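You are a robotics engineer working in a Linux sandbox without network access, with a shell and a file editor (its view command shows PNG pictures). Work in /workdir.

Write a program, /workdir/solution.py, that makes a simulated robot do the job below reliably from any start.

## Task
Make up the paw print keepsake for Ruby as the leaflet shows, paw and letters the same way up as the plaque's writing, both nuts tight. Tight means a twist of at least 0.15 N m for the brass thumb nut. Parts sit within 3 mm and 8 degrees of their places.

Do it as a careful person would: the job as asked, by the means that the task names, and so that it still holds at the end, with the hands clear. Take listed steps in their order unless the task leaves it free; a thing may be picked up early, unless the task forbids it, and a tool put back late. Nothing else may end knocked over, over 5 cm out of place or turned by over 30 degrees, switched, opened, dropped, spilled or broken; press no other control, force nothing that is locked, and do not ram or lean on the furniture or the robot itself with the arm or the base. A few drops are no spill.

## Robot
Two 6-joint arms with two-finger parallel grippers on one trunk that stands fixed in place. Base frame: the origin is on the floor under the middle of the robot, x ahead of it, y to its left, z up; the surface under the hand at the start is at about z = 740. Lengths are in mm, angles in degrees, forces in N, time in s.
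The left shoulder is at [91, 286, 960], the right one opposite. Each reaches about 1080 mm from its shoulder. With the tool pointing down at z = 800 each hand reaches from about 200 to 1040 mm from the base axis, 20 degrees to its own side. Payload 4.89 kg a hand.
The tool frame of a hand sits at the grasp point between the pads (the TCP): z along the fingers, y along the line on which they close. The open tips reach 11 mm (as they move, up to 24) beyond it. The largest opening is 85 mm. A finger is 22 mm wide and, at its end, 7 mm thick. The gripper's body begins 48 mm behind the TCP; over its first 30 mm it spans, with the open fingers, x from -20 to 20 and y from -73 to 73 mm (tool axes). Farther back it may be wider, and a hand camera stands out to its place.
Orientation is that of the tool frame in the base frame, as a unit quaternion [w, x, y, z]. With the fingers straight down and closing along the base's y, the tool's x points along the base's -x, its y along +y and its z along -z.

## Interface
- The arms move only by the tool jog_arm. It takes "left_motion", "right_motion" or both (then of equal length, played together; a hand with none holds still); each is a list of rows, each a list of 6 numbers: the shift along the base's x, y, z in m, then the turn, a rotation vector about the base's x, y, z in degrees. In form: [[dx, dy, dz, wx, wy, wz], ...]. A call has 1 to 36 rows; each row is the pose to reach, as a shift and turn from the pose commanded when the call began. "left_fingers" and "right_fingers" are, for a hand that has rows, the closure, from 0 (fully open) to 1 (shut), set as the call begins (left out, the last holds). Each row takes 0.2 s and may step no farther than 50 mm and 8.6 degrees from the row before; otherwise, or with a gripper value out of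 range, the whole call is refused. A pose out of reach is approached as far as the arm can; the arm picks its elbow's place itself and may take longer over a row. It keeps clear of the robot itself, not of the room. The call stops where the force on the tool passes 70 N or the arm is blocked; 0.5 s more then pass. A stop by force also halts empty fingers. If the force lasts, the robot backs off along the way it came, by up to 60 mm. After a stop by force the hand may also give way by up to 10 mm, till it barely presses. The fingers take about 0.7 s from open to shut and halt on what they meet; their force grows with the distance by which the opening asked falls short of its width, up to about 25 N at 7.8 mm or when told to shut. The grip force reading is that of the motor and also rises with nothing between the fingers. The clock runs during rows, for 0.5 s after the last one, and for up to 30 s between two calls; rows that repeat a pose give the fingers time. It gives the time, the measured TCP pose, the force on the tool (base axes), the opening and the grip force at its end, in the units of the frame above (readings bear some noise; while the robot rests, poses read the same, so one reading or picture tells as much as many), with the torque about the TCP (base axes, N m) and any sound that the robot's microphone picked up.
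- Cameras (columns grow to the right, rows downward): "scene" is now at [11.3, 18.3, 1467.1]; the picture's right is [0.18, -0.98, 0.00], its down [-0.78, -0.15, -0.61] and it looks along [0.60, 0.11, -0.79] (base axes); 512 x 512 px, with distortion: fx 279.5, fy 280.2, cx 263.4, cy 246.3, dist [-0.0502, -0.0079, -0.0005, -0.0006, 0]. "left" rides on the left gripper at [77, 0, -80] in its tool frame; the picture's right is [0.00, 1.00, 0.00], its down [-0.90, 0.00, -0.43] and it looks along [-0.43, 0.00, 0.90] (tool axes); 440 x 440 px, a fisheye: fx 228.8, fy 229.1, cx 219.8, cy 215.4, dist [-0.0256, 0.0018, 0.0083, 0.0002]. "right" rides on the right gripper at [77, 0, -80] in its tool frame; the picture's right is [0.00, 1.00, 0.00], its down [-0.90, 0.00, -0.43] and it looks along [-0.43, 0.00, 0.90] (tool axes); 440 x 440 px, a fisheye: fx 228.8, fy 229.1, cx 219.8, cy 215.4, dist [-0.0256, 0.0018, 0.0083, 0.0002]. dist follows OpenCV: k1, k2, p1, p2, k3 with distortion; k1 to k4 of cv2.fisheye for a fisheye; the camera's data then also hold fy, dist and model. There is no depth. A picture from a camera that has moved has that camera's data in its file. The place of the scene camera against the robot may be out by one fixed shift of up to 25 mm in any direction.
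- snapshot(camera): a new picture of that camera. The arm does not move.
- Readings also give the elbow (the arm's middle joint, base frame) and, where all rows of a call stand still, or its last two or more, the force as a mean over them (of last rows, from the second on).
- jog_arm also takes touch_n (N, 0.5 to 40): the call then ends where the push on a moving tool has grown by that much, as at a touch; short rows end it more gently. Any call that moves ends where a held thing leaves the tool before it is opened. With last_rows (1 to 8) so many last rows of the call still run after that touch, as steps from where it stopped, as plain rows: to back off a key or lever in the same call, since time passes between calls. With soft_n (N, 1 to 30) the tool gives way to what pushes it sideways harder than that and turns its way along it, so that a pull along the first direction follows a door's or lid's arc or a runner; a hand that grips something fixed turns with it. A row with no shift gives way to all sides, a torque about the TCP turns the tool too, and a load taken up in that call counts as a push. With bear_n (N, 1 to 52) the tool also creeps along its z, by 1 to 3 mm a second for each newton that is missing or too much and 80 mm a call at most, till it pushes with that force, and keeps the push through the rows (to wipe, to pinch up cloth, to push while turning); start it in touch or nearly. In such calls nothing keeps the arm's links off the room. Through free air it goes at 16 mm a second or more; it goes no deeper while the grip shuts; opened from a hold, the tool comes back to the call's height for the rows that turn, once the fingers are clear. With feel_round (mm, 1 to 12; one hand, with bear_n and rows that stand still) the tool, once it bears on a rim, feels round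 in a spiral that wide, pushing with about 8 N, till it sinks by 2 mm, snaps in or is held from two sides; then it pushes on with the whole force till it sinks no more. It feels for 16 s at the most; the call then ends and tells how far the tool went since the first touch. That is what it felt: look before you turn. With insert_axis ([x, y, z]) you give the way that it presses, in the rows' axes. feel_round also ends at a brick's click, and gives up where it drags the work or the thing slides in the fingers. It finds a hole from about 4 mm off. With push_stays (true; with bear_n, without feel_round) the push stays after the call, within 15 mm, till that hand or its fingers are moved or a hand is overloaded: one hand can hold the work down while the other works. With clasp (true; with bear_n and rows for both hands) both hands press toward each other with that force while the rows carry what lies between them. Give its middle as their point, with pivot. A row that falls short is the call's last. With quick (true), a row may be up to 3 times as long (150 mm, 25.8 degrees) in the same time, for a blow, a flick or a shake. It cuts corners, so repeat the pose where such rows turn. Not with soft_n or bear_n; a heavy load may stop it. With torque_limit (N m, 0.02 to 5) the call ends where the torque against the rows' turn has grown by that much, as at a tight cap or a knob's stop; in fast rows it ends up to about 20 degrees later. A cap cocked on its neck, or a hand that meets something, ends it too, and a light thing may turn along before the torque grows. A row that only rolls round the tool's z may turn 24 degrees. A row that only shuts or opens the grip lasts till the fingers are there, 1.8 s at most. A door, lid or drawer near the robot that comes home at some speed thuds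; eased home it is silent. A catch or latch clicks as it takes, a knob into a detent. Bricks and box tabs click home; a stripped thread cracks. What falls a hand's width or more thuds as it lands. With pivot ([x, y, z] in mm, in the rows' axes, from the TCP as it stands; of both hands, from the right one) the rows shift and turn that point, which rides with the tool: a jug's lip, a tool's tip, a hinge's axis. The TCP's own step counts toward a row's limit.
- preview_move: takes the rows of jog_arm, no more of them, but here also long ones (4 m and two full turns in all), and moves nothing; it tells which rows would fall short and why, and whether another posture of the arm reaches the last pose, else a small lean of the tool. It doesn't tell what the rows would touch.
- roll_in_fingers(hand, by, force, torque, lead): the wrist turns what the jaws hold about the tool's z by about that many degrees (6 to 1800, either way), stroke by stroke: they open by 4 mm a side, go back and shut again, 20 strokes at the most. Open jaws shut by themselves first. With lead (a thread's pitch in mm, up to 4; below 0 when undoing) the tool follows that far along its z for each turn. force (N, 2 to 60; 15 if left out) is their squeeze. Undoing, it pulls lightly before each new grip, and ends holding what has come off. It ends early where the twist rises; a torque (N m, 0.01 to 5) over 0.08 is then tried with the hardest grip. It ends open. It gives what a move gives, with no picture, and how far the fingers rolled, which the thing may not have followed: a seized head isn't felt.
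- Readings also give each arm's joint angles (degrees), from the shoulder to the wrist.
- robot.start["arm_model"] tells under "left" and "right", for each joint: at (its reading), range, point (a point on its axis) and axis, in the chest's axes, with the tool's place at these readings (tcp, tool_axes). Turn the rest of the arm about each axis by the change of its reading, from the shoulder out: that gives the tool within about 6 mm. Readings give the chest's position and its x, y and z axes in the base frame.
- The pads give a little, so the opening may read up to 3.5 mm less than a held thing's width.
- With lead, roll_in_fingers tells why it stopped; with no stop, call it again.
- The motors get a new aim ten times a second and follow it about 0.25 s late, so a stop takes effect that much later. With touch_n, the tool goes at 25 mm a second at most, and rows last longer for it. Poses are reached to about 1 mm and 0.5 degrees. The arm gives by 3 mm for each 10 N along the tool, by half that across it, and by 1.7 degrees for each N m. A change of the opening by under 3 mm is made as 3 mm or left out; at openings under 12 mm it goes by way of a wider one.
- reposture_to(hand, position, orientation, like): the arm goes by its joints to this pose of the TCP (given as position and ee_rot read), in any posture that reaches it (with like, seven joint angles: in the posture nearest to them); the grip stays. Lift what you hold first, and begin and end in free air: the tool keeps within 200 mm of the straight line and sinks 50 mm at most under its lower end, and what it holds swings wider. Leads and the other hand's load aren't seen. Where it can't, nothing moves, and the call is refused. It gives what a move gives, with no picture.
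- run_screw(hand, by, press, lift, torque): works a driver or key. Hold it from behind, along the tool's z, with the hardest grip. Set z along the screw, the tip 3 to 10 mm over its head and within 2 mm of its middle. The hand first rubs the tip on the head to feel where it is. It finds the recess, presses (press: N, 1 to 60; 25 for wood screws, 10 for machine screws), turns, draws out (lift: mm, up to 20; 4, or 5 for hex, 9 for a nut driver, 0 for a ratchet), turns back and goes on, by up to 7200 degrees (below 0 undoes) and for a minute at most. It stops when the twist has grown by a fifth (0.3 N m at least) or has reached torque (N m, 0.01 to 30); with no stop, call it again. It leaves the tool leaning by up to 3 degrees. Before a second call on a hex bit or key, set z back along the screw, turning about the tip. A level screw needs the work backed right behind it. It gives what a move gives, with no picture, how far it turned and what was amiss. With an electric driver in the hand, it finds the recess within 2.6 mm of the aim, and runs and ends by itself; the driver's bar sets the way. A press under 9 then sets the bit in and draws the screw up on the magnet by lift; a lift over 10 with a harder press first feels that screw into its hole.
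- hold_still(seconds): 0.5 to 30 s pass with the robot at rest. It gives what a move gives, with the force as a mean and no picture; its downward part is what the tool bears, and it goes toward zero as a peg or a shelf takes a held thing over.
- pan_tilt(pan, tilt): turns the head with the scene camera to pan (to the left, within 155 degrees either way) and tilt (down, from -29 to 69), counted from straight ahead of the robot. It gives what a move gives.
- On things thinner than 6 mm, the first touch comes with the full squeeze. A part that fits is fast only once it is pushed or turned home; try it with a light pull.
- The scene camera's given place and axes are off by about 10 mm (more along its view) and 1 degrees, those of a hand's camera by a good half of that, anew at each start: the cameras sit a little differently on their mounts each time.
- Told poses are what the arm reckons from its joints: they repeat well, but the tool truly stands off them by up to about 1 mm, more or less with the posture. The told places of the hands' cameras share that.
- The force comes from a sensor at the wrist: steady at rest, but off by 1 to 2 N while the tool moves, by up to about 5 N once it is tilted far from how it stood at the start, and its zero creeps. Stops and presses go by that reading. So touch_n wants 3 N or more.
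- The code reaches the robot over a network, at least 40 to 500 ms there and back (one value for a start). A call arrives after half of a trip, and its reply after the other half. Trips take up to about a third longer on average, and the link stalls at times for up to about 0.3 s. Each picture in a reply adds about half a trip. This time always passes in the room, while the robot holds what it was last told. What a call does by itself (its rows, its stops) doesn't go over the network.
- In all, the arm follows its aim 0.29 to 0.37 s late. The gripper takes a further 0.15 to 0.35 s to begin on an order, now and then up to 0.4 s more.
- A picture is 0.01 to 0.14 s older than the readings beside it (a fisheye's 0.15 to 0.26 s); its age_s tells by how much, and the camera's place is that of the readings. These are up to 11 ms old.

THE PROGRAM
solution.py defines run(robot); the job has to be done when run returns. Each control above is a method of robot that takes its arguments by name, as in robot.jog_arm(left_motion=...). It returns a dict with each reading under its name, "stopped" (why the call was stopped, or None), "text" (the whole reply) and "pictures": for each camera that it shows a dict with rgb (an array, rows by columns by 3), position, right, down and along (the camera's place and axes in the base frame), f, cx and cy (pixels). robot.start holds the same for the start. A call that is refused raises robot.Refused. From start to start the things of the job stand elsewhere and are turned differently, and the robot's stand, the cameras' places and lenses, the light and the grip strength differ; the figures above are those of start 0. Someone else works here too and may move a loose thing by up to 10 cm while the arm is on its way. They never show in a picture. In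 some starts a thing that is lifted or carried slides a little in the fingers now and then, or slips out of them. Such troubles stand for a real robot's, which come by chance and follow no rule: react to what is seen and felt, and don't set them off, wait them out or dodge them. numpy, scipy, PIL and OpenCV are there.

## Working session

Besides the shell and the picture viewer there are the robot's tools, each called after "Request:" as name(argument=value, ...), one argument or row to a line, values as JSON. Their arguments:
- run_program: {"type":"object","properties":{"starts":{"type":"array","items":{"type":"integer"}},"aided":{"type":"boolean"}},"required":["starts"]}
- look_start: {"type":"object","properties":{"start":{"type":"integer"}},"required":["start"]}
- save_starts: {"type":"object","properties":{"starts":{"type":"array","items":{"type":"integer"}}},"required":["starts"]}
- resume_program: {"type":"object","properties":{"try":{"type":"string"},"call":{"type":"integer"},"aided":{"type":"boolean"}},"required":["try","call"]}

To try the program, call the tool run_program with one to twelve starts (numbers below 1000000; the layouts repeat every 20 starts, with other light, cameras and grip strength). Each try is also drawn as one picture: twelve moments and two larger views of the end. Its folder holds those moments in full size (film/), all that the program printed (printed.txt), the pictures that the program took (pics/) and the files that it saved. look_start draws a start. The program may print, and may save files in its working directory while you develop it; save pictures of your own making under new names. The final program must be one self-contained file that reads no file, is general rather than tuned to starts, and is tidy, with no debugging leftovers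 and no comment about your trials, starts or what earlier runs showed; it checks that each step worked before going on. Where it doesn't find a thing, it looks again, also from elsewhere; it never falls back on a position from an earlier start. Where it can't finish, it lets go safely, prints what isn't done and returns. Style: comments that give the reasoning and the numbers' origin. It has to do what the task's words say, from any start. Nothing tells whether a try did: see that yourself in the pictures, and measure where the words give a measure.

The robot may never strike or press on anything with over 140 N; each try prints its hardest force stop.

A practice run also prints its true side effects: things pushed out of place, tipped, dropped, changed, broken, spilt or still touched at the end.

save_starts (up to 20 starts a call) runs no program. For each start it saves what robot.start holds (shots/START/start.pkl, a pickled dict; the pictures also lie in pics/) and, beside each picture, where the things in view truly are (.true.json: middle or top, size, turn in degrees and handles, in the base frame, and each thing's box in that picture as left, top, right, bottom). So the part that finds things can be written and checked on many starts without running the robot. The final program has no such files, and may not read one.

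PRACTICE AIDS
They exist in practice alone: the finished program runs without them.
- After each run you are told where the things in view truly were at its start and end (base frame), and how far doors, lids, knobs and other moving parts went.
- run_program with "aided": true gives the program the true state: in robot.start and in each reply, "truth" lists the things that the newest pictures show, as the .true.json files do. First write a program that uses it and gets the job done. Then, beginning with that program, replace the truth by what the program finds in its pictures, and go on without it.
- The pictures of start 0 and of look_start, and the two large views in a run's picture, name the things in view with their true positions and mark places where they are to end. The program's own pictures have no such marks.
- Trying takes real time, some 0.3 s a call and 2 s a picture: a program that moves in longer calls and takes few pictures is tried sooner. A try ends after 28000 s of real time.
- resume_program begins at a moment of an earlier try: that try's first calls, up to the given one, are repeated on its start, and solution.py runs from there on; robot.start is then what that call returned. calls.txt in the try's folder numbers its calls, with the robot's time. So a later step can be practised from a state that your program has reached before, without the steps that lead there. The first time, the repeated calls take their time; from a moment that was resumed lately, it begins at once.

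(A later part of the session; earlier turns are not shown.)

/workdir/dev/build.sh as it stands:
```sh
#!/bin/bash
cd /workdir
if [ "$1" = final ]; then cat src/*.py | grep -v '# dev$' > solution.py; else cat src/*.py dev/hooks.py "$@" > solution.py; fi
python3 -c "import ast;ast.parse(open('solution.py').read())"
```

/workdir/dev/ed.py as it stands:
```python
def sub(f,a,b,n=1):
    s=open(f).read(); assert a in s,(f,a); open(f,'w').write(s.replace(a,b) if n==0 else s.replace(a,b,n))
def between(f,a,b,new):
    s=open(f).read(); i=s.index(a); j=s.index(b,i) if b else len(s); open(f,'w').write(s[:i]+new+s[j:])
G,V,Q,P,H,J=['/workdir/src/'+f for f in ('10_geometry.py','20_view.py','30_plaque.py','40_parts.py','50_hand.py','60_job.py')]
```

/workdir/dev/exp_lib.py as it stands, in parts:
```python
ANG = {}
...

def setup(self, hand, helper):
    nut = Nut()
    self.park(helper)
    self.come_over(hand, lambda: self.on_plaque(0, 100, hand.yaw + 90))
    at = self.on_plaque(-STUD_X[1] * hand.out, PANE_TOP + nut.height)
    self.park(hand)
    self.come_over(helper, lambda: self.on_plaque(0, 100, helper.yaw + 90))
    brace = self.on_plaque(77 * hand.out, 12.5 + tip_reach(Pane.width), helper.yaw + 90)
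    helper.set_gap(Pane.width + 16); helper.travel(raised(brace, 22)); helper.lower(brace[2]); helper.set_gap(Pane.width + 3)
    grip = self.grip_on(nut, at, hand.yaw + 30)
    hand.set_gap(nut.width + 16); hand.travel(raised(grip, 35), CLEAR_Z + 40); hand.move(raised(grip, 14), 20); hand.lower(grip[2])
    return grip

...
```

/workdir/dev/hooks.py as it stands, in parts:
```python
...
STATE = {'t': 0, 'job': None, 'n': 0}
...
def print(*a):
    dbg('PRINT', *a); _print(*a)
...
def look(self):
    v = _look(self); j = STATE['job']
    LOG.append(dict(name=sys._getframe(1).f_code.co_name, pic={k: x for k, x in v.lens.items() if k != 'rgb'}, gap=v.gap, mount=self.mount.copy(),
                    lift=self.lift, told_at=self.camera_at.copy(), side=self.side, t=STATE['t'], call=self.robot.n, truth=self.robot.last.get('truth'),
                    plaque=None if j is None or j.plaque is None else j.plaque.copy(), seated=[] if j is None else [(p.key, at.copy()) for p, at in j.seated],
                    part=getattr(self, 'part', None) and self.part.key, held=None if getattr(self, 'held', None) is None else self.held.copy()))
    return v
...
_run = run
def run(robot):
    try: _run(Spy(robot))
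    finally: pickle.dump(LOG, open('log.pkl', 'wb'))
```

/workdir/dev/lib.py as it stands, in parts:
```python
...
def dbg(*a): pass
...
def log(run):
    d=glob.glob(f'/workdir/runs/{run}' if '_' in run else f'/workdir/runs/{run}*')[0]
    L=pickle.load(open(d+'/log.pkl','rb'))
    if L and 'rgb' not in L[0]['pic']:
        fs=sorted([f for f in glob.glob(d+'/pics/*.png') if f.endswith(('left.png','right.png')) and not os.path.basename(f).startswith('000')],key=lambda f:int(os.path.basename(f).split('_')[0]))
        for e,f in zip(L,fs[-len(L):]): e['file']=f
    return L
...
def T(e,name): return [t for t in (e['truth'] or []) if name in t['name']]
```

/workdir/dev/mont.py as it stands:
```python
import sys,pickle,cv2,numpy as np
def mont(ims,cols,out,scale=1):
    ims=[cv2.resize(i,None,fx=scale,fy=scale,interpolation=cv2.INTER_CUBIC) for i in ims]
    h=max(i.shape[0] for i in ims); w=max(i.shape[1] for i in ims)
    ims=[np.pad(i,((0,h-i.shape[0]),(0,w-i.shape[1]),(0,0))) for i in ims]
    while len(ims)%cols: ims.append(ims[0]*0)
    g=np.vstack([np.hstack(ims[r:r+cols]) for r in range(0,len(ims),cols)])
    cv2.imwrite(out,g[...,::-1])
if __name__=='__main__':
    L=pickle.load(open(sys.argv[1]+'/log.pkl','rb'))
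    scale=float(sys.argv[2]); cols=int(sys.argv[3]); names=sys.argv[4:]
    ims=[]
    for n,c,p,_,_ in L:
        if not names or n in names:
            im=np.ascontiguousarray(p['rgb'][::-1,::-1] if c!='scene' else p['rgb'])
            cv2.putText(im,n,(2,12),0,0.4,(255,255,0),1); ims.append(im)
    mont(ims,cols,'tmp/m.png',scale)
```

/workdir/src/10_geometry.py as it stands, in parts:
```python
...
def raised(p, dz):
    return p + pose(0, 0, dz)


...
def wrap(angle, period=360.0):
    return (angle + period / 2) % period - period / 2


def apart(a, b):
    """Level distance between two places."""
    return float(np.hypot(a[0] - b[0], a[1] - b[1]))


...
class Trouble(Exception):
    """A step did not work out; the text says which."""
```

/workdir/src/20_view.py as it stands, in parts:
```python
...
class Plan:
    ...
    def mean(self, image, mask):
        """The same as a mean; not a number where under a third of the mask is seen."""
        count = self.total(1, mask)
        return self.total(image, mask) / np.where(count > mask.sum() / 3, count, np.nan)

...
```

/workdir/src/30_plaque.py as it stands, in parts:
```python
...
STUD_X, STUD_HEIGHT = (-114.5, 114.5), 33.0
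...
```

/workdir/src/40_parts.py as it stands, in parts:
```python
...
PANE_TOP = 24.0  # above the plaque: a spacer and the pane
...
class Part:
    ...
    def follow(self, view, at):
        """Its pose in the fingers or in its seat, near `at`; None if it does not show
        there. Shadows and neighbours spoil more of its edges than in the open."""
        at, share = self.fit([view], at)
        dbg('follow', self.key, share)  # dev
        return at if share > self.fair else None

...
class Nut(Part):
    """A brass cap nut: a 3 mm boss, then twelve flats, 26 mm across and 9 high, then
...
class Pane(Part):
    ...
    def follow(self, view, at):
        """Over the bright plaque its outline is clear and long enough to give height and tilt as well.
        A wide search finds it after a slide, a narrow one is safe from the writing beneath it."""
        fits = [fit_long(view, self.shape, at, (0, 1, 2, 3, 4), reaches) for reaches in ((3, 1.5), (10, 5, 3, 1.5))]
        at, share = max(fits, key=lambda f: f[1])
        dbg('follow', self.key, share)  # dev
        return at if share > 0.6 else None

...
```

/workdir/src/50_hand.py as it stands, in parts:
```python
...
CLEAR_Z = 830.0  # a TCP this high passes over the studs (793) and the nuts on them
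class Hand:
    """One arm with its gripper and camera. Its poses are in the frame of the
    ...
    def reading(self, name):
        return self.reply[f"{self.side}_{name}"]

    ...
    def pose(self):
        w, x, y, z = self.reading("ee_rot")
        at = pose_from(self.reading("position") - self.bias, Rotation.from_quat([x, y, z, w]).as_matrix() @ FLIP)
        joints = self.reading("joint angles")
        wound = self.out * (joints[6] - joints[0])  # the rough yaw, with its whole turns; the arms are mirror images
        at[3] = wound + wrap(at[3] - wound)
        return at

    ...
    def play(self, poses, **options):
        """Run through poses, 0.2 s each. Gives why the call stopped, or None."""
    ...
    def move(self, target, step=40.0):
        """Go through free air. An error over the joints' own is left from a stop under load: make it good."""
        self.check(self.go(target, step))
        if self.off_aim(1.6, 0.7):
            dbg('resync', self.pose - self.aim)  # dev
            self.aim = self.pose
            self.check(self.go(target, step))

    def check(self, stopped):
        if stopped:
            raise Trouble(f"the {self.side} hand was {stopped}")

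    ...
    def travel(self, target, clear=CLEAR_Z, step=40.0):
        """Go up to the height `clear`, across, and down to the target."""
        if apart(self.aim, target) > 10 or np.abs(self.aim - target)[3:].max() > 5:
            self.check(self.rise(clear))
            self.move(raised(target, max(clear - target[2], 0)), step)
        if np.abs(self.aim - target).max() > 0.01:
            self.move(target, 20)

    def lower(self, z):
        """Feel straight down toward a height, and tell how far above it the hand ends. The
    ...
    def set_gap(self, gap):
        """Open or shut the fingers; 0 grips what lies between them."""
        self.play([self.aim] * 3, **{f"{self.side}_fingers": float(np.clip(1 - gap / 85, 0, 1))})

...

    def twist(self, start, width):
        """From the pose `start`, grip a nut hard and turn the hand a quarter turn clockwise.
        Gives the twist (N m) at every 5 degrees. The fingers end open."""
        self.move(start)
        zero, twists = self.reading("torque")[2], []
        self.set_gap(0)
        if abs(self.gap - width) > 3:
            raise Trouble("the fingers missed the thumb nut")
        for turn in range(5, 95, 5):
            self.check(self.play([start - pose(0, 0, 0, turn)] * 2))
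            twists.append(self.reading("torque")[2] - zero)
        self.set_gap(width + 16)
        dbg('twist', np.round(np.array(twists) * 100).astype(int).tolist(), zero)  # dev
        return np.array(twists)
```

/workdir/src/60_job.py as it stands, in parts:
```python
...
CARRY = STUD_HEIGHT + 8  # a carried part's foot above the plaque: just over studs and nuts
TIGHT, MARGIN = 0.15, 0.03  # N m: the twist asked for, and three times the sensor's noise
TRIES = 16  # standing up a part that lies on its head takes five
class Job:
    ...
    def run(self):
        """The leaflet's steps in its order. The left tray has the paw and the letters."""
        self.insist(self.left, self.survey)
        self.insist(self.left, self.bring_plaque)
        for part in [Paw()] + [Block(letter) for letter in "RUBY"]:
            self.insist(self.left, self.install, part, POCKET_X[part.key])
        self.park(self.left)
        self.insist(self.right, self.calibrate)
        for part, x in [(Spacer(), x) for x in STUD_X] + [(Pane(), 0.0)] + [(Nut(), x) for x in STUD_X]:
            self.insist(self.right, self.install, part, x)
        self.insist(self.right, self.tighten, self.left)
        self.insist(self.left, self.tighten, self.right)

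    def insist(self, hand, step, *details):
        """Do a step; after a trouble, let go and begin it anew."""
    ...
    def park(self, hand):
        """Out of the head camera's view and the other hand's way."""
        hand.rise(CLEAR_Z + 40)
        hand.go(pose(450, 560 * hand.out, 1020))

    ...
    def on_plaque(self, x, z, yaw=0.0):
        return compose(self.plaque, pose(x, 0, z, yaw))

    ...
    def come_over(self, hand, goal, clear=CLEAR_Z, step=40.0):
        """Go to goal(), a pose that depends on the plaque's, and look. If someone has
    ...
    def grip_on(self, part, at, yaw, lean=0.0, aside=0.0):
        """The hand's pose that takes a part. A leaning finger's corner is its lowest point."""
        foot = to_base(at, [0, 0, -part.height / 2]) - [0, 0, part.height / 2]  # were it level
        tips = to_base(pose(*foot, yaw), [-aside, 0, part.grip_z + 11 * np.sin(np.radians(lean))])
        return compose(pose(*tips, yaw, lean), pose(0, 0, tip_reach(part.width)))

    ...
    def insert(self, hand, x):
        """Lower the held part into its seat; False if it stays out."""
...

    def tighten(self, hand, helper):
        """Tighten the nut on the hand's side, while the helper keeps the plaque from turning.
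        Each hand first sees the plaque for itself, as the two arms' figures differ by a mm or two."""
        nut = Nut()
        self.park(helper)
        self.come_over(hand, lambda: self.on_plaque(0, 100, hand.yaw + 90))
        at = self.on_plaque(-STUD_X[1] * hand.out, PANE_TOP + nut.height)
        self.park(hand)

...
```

```bash
cd /workdir; cat > dev/nutend.py <<'E'
import sys, glob; sys.path.insert(0,'dev')
from lib import *
for d in sorted(sum((glob.glob(f'runs/{r}_start*') for r in sys.argv[1:]), [])):
    try: L=log(d.split('/')[1])
    except Exception as e: print(d, e); continue
    out=[]
    for i,e in enumerate(L):
        ns=[t for t in (T(e,'thumb') if e['truth'] else []) if t['centre'][2]>785]; p=T(e,'plaque') if e['truth'] else None
        if ns and p and e['name'] in('inspect',):
            out.append([round(-wrap(t['yaw']-p[0]['yaw'],180)) for t in sorted(ns,key=lambda t:-t['centre'][1])])
    rolled=[l.split(']')[-1].split()[0] for l in open(d+'/dbg.txt') if 'screw' in l and 'rose' in l]
    print(d, out, rolled)
E
python3 dev/nutend.py 039 042 038 2>&1 | tail -40
```

```text
runs/038_start320 [] []
runs/038_start325 [] []
runs/038_start331 [] []
runs/038_start333 [] []
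runs/039_start340 [[2], [2, -1]] ['502.0', '512.0']
runs/039_start345 [[15], [16, 20]] ['515.0', '525.0']
runs/039_start347 [[2], [2, -2]] ['506.0', '516.0']
runs/039_start348 [[17], [16, 26]] ['502.0', '512.0']
runs/039_start349 [] []
runs/039_start350 [[1], [1, 5]] ['502.0', '527.0']
runs/039_start352 [[15], [15, 0]] ['504.0', '514.0']
runs/039_start353 [[16], [16, 19]] ['507.0', '527.0']
runs/039_start354 [[0], [0, 7]] ['503.0', '512.0']
runs/039_start355 [[14], [14, 3]] ['504.0', '514.0']
runs/039_start356 [[-3], [-3, -1]] ['503.0', '528.0']
runs/039_start357 [[-1], [-1, -1]] ['510.0', '530.0']
runs/042_start349 [[1], [1, -5]] ['503.0', '513.0']
runs/042_start353 [[11], [10, 17]] ['507.0', '527.0']
runs/042_start360 [[0], [0, -1]] ['513.0', '527.0']
runs/042_start5004 [[-1], [-2, -2]] ['507.0', '517.0']
runs/042_start5006 [[-6], [-2]] ['503.0', '524.0']
runs/042_start5017 [[0], [0, -1]] ['512.0', '532.0']
```

```bash
cd /workdir; cp -r src tmp/src_before_wrench; cat > /tmp/e.py <<'E'
exec(open('dev/ed.py').read())
between(H, "    def twist(self, start, width):", None, '''    def torque(self, readings):
        """The torque about the upright (N m), as a mean of so many readings at rest."""
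        torques = []
        for _ in range(readings):
            self.check(self.play([self.aim] * 2))
            torques.append(self.reading("torque")[2])
        return np.mean(torques)

    def wrench(self, start, width, goal):
        """From the pose `start`, grip a nut hard and turn it clockwise till it holds a twist of
        `goal` at rest. Gives the last twist. The fingers end open. The pads carry most as they
        ride over a corner of the nut, and a stroke of 40 degrees is sure to meet one."""
        self.move(start)
        zero, turn, twist = self.torque(4), 0, 0.0
        self.set_gap(0)
        if abs(self.gap - width) > 3:
            raise Trouble("the fingers missed the thumb nut")
        curve = []  # dev
        while twist < goal and turn < 40:
            turn += 2 if twist < goal / 2 else 1  # a degree adds 0.01 N m on a nut that bears
            self.check(self.play([start - pose(0, 0, 0, turn)] * 2))
            twist = self.reading("torque")[2] - zero
            curve.append(f"{turn}:{twist * 100:.0f}")  # dev
            if twist >= goal:
                twist = self.torque(3) - zero
                curve.append(f"({twist * 100:.1f})")  # dev
        self.set_gap(width + 16)
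        dbg('twist', self.side, zero, ' '.join(curve))  # dev
        return twist
''')
between(J, "    def tighten(self, hand, helper):", "\n\ndef run(robot):", '''    def reach_round(self, hand, nut, at):
        """Bring the open fingers down on both sides of a nut, and give the hand's pose."""
        grip = self.grip_on(nut, at, hand.yaw + 20)
        hand.set_gap(nut.width + 16)
        hand.travel(raised(grip, 35), CLEAR_Z + 40)
        now = nut.follow(hand.look(), at)
        dbg('nut', None if now is None else (now - at)[:2])  # dev
        if now is None or apart(now, at) > 2.5:
            raise Trouble("the thumb nut is not where it was seen")
        hand.move(raised(grip, 14), 20)
        if hand.lower(grip[2]) > 1.5:
            raise Trouble("the fingers did not get round the thumb nut")
        return grip

    def tighten(self, hand, helper):
        """Tighten the nuts, each by the hand on its side. The other hand's fingers stand
        close round the other nut and so keep the plaque from turning."""
        nut, places = Nut(), {}
        # Each hand sees the plaque for itself, as the two arms' figures differ by a mm or two.
        for looker, other in ((hand, helper), (helper, hand)):
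            self.park(other)
            self.come_over(looker, lambda: self.on_plaque(0, 100, looker.yaw + 90))
            places[looker] = self.on_plaque(-STUD_X[1] * looker.out, PANE_TOP + nut.height)
        grips = {h: self.reach_round(h, nut, places[h]) for h in (helper, hand)}
        # One nut may ease the other, so they take turns till each has held its twist twice.
        # A weak grip may slip within the margin, so that shrinks with each try.
        goal, held = TIGHT + MARGIN / (1 + self.attempt / 2), []
        for _ in range(12):
            helper.set_gap(nut.width + 4)
            hand.set_gap(nut.width + 16)
            twist = hand.wrench(grips[hand], nut.width, goal)
            held = held + [twist] if twist >= goal else []
            if len(held) == 4:
                print(f"The {helper.side} nut holds {held[2]:.2f} N m and the {hand.side} one {held[3]:.2f} N m.")
                return
            if held:
                hand, helper = helper, hand
        raise Trouble("the thumb nuts do not hold their twist")
''')
sub(J, '''        self.insist(self.right, self.tighten, self.left)
        self.insist(self.left, self.tighten, self.right)
''', '''        self.insist(self.right, self.tighten, self.left)
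''')
sub(J, "TIGHT, MARGIN = 0.15, 0.03  # N m: the twist asked for, and three times the sensor's noise", "TIGHT, MARGIN = 0.15, 0.04  # N m: the twist asked for, and four times the sensor's noise")
E
python3 /tmp/e.py; cat src/20_view.py src/30_plaque.py
```

```text
# ---------------------------------------------------------------------------
# Pictures
# ---------------------------------------------------------------------------

# A hand camera's nominal place and axes (right, down, along) in the hand's frame.
CAMERA_AT = np.array([-77.0, 0.0, 80.0])
CAMERA_AXES = FLIP @ Rotation.from_euler("ZX", [90, -25.5], degrees=True).as_matrix()


class View:
    """A picture with its lens. For a hand's camera, `told_at` is its told place in the hand's
    frame, `mount` is how it truly sits against that (mm and degrees, in its own axes), `gap`
    is the hand's opening and `lift` is what the arm's told heights lack."""

    def __init__(self, picture, mount=None, gap=None, lift=0.0, told_at=CAMERA_AT):
        self.lens, self.gap = picture, gap
        self.rgb = picture["rgb"].astype(np.float32)
        u, _, vt = np.linalg.svd(np.column_stack([picture[k] for k in ("right", "down", "along")]))
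        self.told_axes, self.told_eye = u @ vt, np.add(picture["position"], [0, 0, lift])
        hand_axes = self.told_axes @ CAMERA_AXES.T
        self.hand = pose_from(self.told_eye - hand_axes @ told_at, hand_axes)
        self.set_mount(np.zeros(6) if mount is None else mount)

    def set_mount(self, mount):
        self.eye = self.told_eye + self.told_axes @ mount[:3]
        self.axes = self.told_axes @ Rotation.from_rotvec(mount[3:], degrees=True).as_matrix()

    def project(self, points):
        """Pixels of points in the base frame, by OpenCV's two lens models."""
        x, y, z = np.moveaxis((np.asarray(points, float) - self.eye) @ self.axes, -1, 0)
        k = self.lens["dist"]
        if self.lens["model"] == "fisheye":
            r = np.hypot(x, y) + 1e-9
            t = np.minimum(np.arctan2(r, z), 1.5)
            gain = t * np.polyval([k[3], k[2], k[1], k[0], 1], t * t) / r
            u, v = gain * x, gain * y
        else:
            x, y = (np.clip(c / np.maximum(z, 1e-6), -1.3, 1.3) for c in (x, y))
            r2 = x * x + y * y
            gain = np.polyval([k[4], k[1], k[0], 1], r2)
            u = x * gain + 2 * k[2] * x * y + k[3] * (r2 + 2 * x * x)
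            v = y * gain + 2 * k[3] * x * y + k[2] * (r2 + 2 * y * y)
        return np.stack([self.lens["f"] * u + self.lens["cx"], self.lens["fy"] * v + self.lens["cy"]], -1)

    def sample(self, pixels):
        pixels = pixels.astype(np.float32)
        return np.maximum(cv2.remap(self.rgb, pixels[..., 0], pixels[..., 1], cv2.INTER_CUBIC), 1)

    def sees(self, points):
        """Which points lie in the picture and clear of the camera's own gripper."""
        pixels = self.project(points)
        size = np.array(self.rgb.shape[1::-1])
        seen = np.all((pixels > 4) & (pixels < size - 5), axis=-1)
        if self.gap is None:
            return seen
        seen &= np.linalg.norm(pixels - size / 2, axis=-1) < 250  # the fisheye's lit circle
        eye, ends = to_own(self.hand, self.eye), to_own(self.hand, points)
        # Follow each ray through the slab that the 22 mm wide fingers take up.
        for x in (-12.0, 0.0, 12.0):
            share = (x - eye[0]) / np.maximum(ends[..., 0] - eye[0], 1e-6)
            y = np.abs(eye[1] + share * (ends[..., 1] - eye[1])) - self.gap / 2
            z = eye[2] + share * (ends[..., 2] - eye[2]) + tip_reach(self.gap)
            pad = (z > -1.5) & (y > -1) & (y < 10 + 0.35 * z)
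            links = (z > 33) & (y > -10) & (y < 65) | (z > 58) & (y < 65)
            seen &= ~((share < 1) & (pad | links))
        return seen


class Plan:
    """A picture redrawn as seen from straight above, true at the height of `at`."""

    def __init__(self, view, at, half, cell):
        self.at, self.cell = at, cell
        self.x, self.y = np.meshgrid(*(np.arange(-round(h / cell), round(h / cell) + 1) * cell for h in half))
        points = to_base(at, np.stack([self.x, self.y, 0 * self.x], -1))
        self.rgb, self.seen = view.sample(view.project(points)), view.sees(points)

    def place(self, column, row):
        return to_base(self.at, [self.x[0, 0] + column * self.cell, self.y[0, 0] + row * self.cell, 0])

    def patches(self, mask, least, most):
        """The patches of `mask` with an area (mm^2) in that range, each as a mask."""
        mask = cv2.morphologyEx((mask & self.seen).astype(np.uint8), cv2.MORPH_OPEN, np.ones((3, 3)))
        _, labels, stats, _ = cv2.connectedComponentsWithStats(mask)
        return [labels == i for i, s in enumerate(stats) if i and least < s[4] * self.cell ** 2 < most]

    def middle(self, patch):
        return self.place(*np.argwhere(patch).mean(0)[::-1])

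    def total(self, image, mask):
        """At each place, the sum of the seen part of `image` under `mask` laid there."""
        return cv2.filter2D(np.float32(image * self.seen), -1, np.float32(mask), borderType=cv2.BORDER_CONSTANT)

    def mean(self, image, mask):
        """The same as a mean; not a number where under a third of the mask is seen."""
        count = self.total(1, mask)
        return self.total(image, mask) / np.where(count > mask.sum() / 3, count, np.nan)

    def peaks(self, radius, score, least):
        """The poses, good but for half a turn, at which a long thing scores over `least` and better
        than anywhere near, the best first. `score` gets masks' coordinates along and across it, in mm."""
        reach = round(radius / self.cell)
        y, x = np.mgrid[-reach:reach + 1, -reach:reach + 1] * self.cell
        best, yaws = np.zeros(self.x.shape), np.zeros(self.x.shape)
        for yaw in range(0, 180, 3):
            c, s = np.cos(np.radians(yaw)), np.sin(np.radians(yaw))
            scores = np.nan_to_num(score(c * x + s * y, c * y - s * x))
            yaws[scores > best] = yaw
            best = np.maximum(best, scores)
        spots = np.argwhere((best > least) & (best == ndimage.maximum_filter(best, 2 * reach + 1)))
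        self.scores = sorted((best[tuple(spot)] for spot in spots), reverse=True)  # dev
        return [pose(*self.place(column, row), self.at[3] + yaws[row, column])
                for row, column in sorted(spots, key=lambda spot: -best[tuple(spot)])]

    def against_table(self):
        """Brightness as a share of the table's, and tint() less the table's. The
        table is the largest bright thing about."""
        grey, colour = light(self.rgb), tint(self.rgb)
        bright = self.seen & (grey >= np.percentile(grey[self.seen], 70))
        return grey / np.median(grey[bright]), colour - np.median(colour[bright], 0)


def light(rgb):
    return rgb.mean(-1)


def tint(rgb):
    """Logs of red over green and of green over blue: about (0, 0) on a tray,
    (0.08, 0.17) on the table and (0.28, 0.43) on oak, give or take 0.05 of cast."""
    return np.log((rgb[..., :2] + 4) / (rgb[..., 1:] + 4))


# ---------------------------------------------------------------------------
# Fitting a thing's known edges to a picture
# ---------------------------------------------------------------------------

class Edges:
    """Points along edges in a thing's frame, with level normals, and a `signal`
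    of the colours that falls by `least` a pixel or more along the normal. Colours
    are averaged over `smear` pixels to either side along the edge, against grain."""

    def __init__(self, points, normals, signal, least, smear=1):
        self.points, self.normals, self.signal, self.least, self.smear = points, normals, signal, least, smear

    def only(self, keep):
        return Edges(self.points[keep], self.normals[keep], self.signal, self.least, self.smear)

    def moved(self, by):
        return Edges(to_base(by, self.points), self.normals @ axes(by).T, self.signal, self.least, self.smear)


def ring(radius, z=0.0, x=0.0, count=48):
    angle = np.arange(count) * 2 * np.pi / count
    normals = np.column_stack([np.cos(angle), np.sin(angle), 0 * angle])
    return radius * normals + [x, 0, z], normals


def polygon(corners, step, trim=0.0, z=0.0):
    """Points and outward normals along a polygon given counter-clockwise."""
    corners = np.asarray(corners, float)
    points, normals = [], []
    for a, b in zip(corners, np.roll(corners, -1, 0)):
        length, along = np.linalg.norm(b - a), unit(b - a)
        count = max(1, round((length - 2 * trim) / step))
        for s in trim + (np.arange(count) + 0.5) / count * (length - 2 * trim):
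            points.append([*(a + s * along), z])
            normals.append([along[1], -along[0], 0])
    return np.array(points), np.array(normals)


def rectangle(half_x, half_y, step, trim, z=0.0, x=0.0):
    corners = [(x - half_x, -half_y), (x + half_x, -half_y), (x + half_x, half_y), (x - half_x, half_y)]
    return polygon(corners, step, trim, z)


def facing(eye, points, normals):
    """Tangent of the angle at which an upright wall under each point shows to the
    eye; below 0 the wall is turned away and the point lies on the skyline."""
    rays = eye - points
    return (rays * normals).sum(-1) / np.maximum(rays[..., 2], 1)


def trace(view, at, edges, reach):
    """Look up to `reach` pixels across each edge point for the steepest fall of
    its signal. Gives the points found, their pixels and the normals there."""
    points = to_base(at, edges.points)
    pixels = view.project(points)
    along = unit(view.project(to_base(at, edges.points + 0.1 * np.cross([0, 0, 1], edges.normals))) - pixels)
    across = np.column_stack([-along[:, 1], along[:, 0]])
    across *= np.sign(((view.project(to_base(at, edges.points + 0.1 * edges.normals)) - pixels) * across).sum(1))[:, None]
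    steps = np.arange(-reach - 2, reach + 2.01, 0.25)
    line = pixels[:, None] + steps[:, None] * across[:, None]
    colours = np.mean([view.sample(line + 0.8 * i * along[:, None]) for i in range(-edges.smear, edges.smear + 1)], 0)
    fall = -4 * ndimage.gaussian_filter1d(edges.signal(colours), 2, axis=1, order=1)[:, 7:-7]
    best = fall[:, 1:-1].argmax(1) + 1
    before, peak, after = (fall[np.arange(len(best)), best + i] for i in (-1, 0, 1))
    offset = steps[7:-7][best] + 0.125 * np.clip((before - after) / np.minimum(before - 2 * peak + after, -1e-9), -1, 1)
    found = (peak > edges.least) & (peak >= np.maximum(before, after))
    return edges.points[found], (pixels + offset[:, None] * across)[found], across[found]


def trace_all(view, at, shape, reach):
    """Trace the visible part of `shape`, a function of the eye's place in the
    thing's frame. Also tells how many points were looked for."""
    groups = [e.only(view.sees(to_base(at, e.points))) for e in shape(to_own(at, view.eye))]
    traced = [trace(view, at, e, reach) for e in groups if len(e.points)]
    empty = (np.zeros((0, 3)), np.zeros((0, 2)), np.zeros((0, 2)))
    return [np.concatenate(c) for c in zip(empty, *traced)], sum(len(e.points) for e in groups)


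def misses(view, at, traced):
    points, pixels, normals = traced
    return ((view.project(to_base(at, points)) - pixels) * normals).sum(1)


def fit(views, shape, at, free=(0, 1, 3), reaches=(4, 2, 1.5)):
    """Move the pose `at` in its `free` figures till the shape lies on the pictures'
    edges. Gives the pose and, of the worst picture, the share of edge points that
    lie within 0.8 pixels."""
    at, free = at.copy(), list(free)
    for reach in reaches:
        traces = [trace_all(view, at, shape, reach) for view in views]
        if min(len(traced[0]) for traced, _ in traces) < 6:
            return at, 0.0
        start = at[free]

        def errors(values):
            at[free] = values
            stay = 0.1 * (values - start)  # holds a figure that no edge in view fixes
            return np.concatenate([misses(view, at, traced) for view, (traced, _) in zip(views, traces)] + [stay])

        if free:
            at[free] = least_squares(errors, start, loss="cauchy", f_scale=max(0.4, reach / 4)).x
    return at, worst_share(views, at, traces)


def fit_long(view, shape, at, free, reaches):
    """fit() for a long thing. Its sides fit wherever it has slid along them, so the share
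    is no better than that of its cross edges, as far off as they show well."""
    def crosswise(eye):
        return [e.only((np.abs(e.normals[:, 0]) > 0.7) & (np.abs(e.points[:, 0] - eye[0]) < 200)) for e in shape(eye)]

    at, share = fit([view], shape, at, free, reaches)
    return at, min(share, fit([view], crosswise, at, (), (1.5,))[1])


def worst_share(views, at, traces):
    return min(np.sum(np.abs(misses(view, at, traced)) < 0.8) / max(sought, 1)
               for view, (traced, sought) in zip(views, traces))

# ---------------------------------------------------------------------------
# The plaque. Sizes are in mm, measured in calibrated hand-camera pictures.
# ---------------------------------------------------------------------------

TABLE_Z = 740.0
PLAQUE_HALF, PLAQUE_Z = (135.0, 48.0), TABLE_Z + 20
POCKET_DEPTH, ROUND_RADIUS, SQUARE_HALF = 7.0, 28.6, 12.55  # 0.6 mm of play a side
POCKET_X = {"paw": -66.0, "R": -12.0, "U": 19.0, "B": 50.0, "Y": 81.0}
STUD_X, STUD_HEIGHT = (-114.5, 114.5), 33.0
TRAY_HALVES = ((145.0, 120.0), (120.0, 110.0))


def shade(rgb):
    """Brightness against that at the start of each line."""
    return light(rgb) / light(rgb[:, :4]).mean(1, keepdims=True)


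def oakness(rgb):
    """Linear in the colours, so that blur does not shift the edge: 0 on the table."""
    return (rgb[..., 0] - 1.3 * rgb[..., 2]) / light(rgb).mean(1, keepdims=True)


def plaque_outline(eye):
    """The plaque's skyline. Its edge is rounded by 1.5 mm, which draws a slanted skyline inward."""
    points, normals = rectangle(*PLAQUE_HALF, 4, 7)
    slope = facing(eye, points, normals)
    inset = 1.5 * (1 - np.hypot(1, slope) - slope)
    return [Edges(points - inset[:, None] * normals, normals, oakness, 0.03).only(slope < 0)]


def pocket_rim(eye, key):
    points, normals = (ring(ROUND_RADIUS, x=POCKET_X[key]) if key == "paw"
                       else rectangle(SQUARE_HALF, SQUARE_HALF, 2.7, 3, x=POCKET_X[key]))
    slope = facing(eye, points, -normals)
    # A wall seen edge-on is a hairline whose two sides run together.
    return Edges(points, -normals, shade, 0.04).only((slope > 0.25) | (slope < -0.05))


def plaque_shape(seated, held=()):
    """The plaque's skyline, its empty pockets and the prints of what is in the others,
    less what the parts hide. Parts come as pairs with their poses in the plaque's frame."""
    filled = [(part, at) for part, at in seated if part.key in POCKET_X]

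    def shape(eye):
        groups = plaque_outline(eye)
        groups += [pocket_rim(eye, key) for key in POCKET_X if all(part.key != key for part, _ in filled)]
        for part, at in filled:
            groups += [edges.moved(at) for edges in part.shape(to_own(at, eye))]
        for part, at in [*seated, *held]:
            groups = [edges.only(~part.hides(to_own(at, eye), to_own(at, edges.points))) for edges in groups]
        return groups
    return shape


def calibrate(views, at, shape):
    """How a hand camera truly sits, from views of the plaque at several turns of
    the wrist. Gives the mount, the plaque's pose and a share as fit() does."""
    # The told place is good to about 5 mm and 0.5 degrees; the table to about 1 mm.
    spread = np.array([10, 10, 20, 1, 1, 1])
    values = np.r_[np.zeros(6), at[:4]]

    def errors(values, traces):
        for view in views:
            view.set_mount(values[:6])
        return [misses(view, pose(*values[6:]), traced) for view, (traced, _) in zip(views, traces)]

    def total(values, traces, firm):
        doubts = np.r_[values[:6] / spread, values[8] - at[2]]
        return np.concatenate(errors(values, traces) + [doubts * firm])

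    for reach in (16, 10, 5, 3, 1.5, 1.5):
        # Only the leaning view fixes the height and the roll. Till the pockets
        # count, it could slide along the plaque, so those two are held.
        rough = reach > 3
        errors(values, [])
        traces = [trace_all(view, pose(*values[6:]), plaque_outline if rough else shape, reach) for view in views]
        firm = np.where([0, 0, 0, 0, 0, rough, rough], 30, 1)
        values = least_squares(total, values, args=(traces, firm), loss="soft_l1", f_scale=0.4).x
    errors(values, [])
    return values[:6], pose(*values[6:]), worst_share(views, pose(*values[6:]), traces)


def spot_plaque(view, around, half):
    """The plaque's rough pose, or None. Oak is warmer than the table, by about 0.45,
    and brighter than the floor."""
    plan = Plan(view, pose(*around[:2], PLAQUE_Z), half, 4)
    grey, colour = plan.against_table()
    oak = (colour.sum(-1) > 0.2) & (colour[..., 1] > 0.08) & (grey > 0.3)

    def score(along, across):
        # Parts and pane may hide the middle, so only the ledges beside them must be oak.
        inside = (np.abs(along) < PLAQUE_HALF[0]) & (np.abs(across) < PLAQUE_HALF[1])
        return (plan.total(oak, inside) - plan.total(~oak, inside & (np.abs(across) > 34))) / inside.sum()

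    return next(iter(plan.peaks(145, score, 0.15)), None)


def way_up(view, at):
    """`at` or its half turn, whichever has the writing on the ledge below the
    letters (x from -20 to 89, y from -42 to -33); None if that doesn't show."""
    poses, ink = [at, at + pose(0, 0, 0, 180)], []
    for candidate in poses:
        plan = Plan(view, compose(candidate, pose(34.5, -37.5, 0)), (54, 3), 0.5)
        if plan.seen.mean() < 0.3:
            return None
        # The letters' strokes run across the ledge, the wood's grain along it.
        profile = np.log(light(plan.rgb)).mean(0)
        ink.append(np.mean(np.abs(profile - ndimage.gaussian_filter1d(profile, 8))[plan.seen.all(0)]))
    return poses[int(np.argmax(ink))] if max(ink) > 2 * min(ink) else None


def spot_trays(view):
    """The corners of the trays that show in a head-camera picture, the left one
    first; and points all over the bare table."""
    plan = Plan(view, pose(750, 0, TABLE_Z), (450, 750), 5)  # all that the hands can reach
    points = to_base(plan.at, np.dstack([plan.x, plan.y, 0 * plan.x]))
    grey, colour = plan.against_table()
    table = plan.seen & (np.abs(colour).max(-1) < 0.07) & (grey > 0.55)
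    # A tray is about half as bright as the table, and less warm. Unlike a shadow, it has
    # sharp edges all round. Floor, cloth, oak and the grippers differ in colour.
    level = np.clip(np.log(grey) + colour.sum(-1), -1, 0)
    level[(colour.sum(-1) > 0.1) | (colour[..., 0] < -0.35) | (grey < 0.25)] = 0
    trays = []
    for half in TRAY_HALVES:
        def score(along, across):
            x, y = np.abs(along) - half[0], np.abs(across) - half[1]
            sides = [(x, (y < -12) & (sign * along > 0)) for sign in (1, -1)]
            sides += [(y, (x < -12) & (sign * across > 0)) for sign in (1, -1)]
            bands = [np.sign(beyond) * (side & (np.abs(np.abs(beyond) - 22) < 10)) for beyond, side in sides]
            return np.min([2 * plan.total(level, band) / np.abs(band).sum() for band in bands], 0)

        for at in plan.peaks(210, score, 0.15)[:1]:
            trays.append(to_base(at, [[x * half[0], y * half[1], 0] for x in (-1, 1) for y in (-1, 1)]))
            level[np.all(np.abs(to_own(at, points)[..., :2]) < half, -1)] = 0
    return sorted(trays, key=lambda t: -t[:, 1].mean()), points[table]
```

```bash
cd /workdir; cat > /tmp/e.py <<'E'
s=open('src/10_geometry.py').read()
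doc='''"""Make up Ruby's paw print keepsake in the leaflet's order: the paw cast, the letters
R, U, B and Y, two spacers, the pane, and two thumb nuts drawn tight.

The head camera finds the plaque and the two trays. The left hand slides the plaque to
where both hands reach it and fills its pockets; the right hand does the studs. The seats
leave about half a millimetre of play, less than the cameras' given places are good for, so
each hand first calibrates its camera on the plaque. From then on, part and plaque are seen
in one picture, by fitting their known edges to it. Every grip, carry and seating is
checked. After a trouble the hand sets down what it holds and the step begins anew.
"""

'''
if not s.startswith('"""'): open('src/10_geometry.py','w').write(doc+s)
E
python3 /tmp/e.py
python3 - <<'E'
s=open('/workdir/dev/exp_lib.py').read()
nuts=s[:s.index('def setup(')]
open('/workdir/dev/watch.py','w').write(nuts+'''
_wrench = Hand.wrench
def wrench(self, *a):
    if not ANG: nuts(STATE['job'])
    r = _wrench(self, *a); nuts(STATE['job']); return r
Hand.wrench = wrench
_tighten = Job.tighten
def tighten(self, hand, helper):
    _tighten(self, hand, helper)
    self.robot.hold_still(seconds=20); nuts(self)
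Job.tighten = tighten
''')
E
dev/build.sh dev/watch.py
```

```text
(no output)
```

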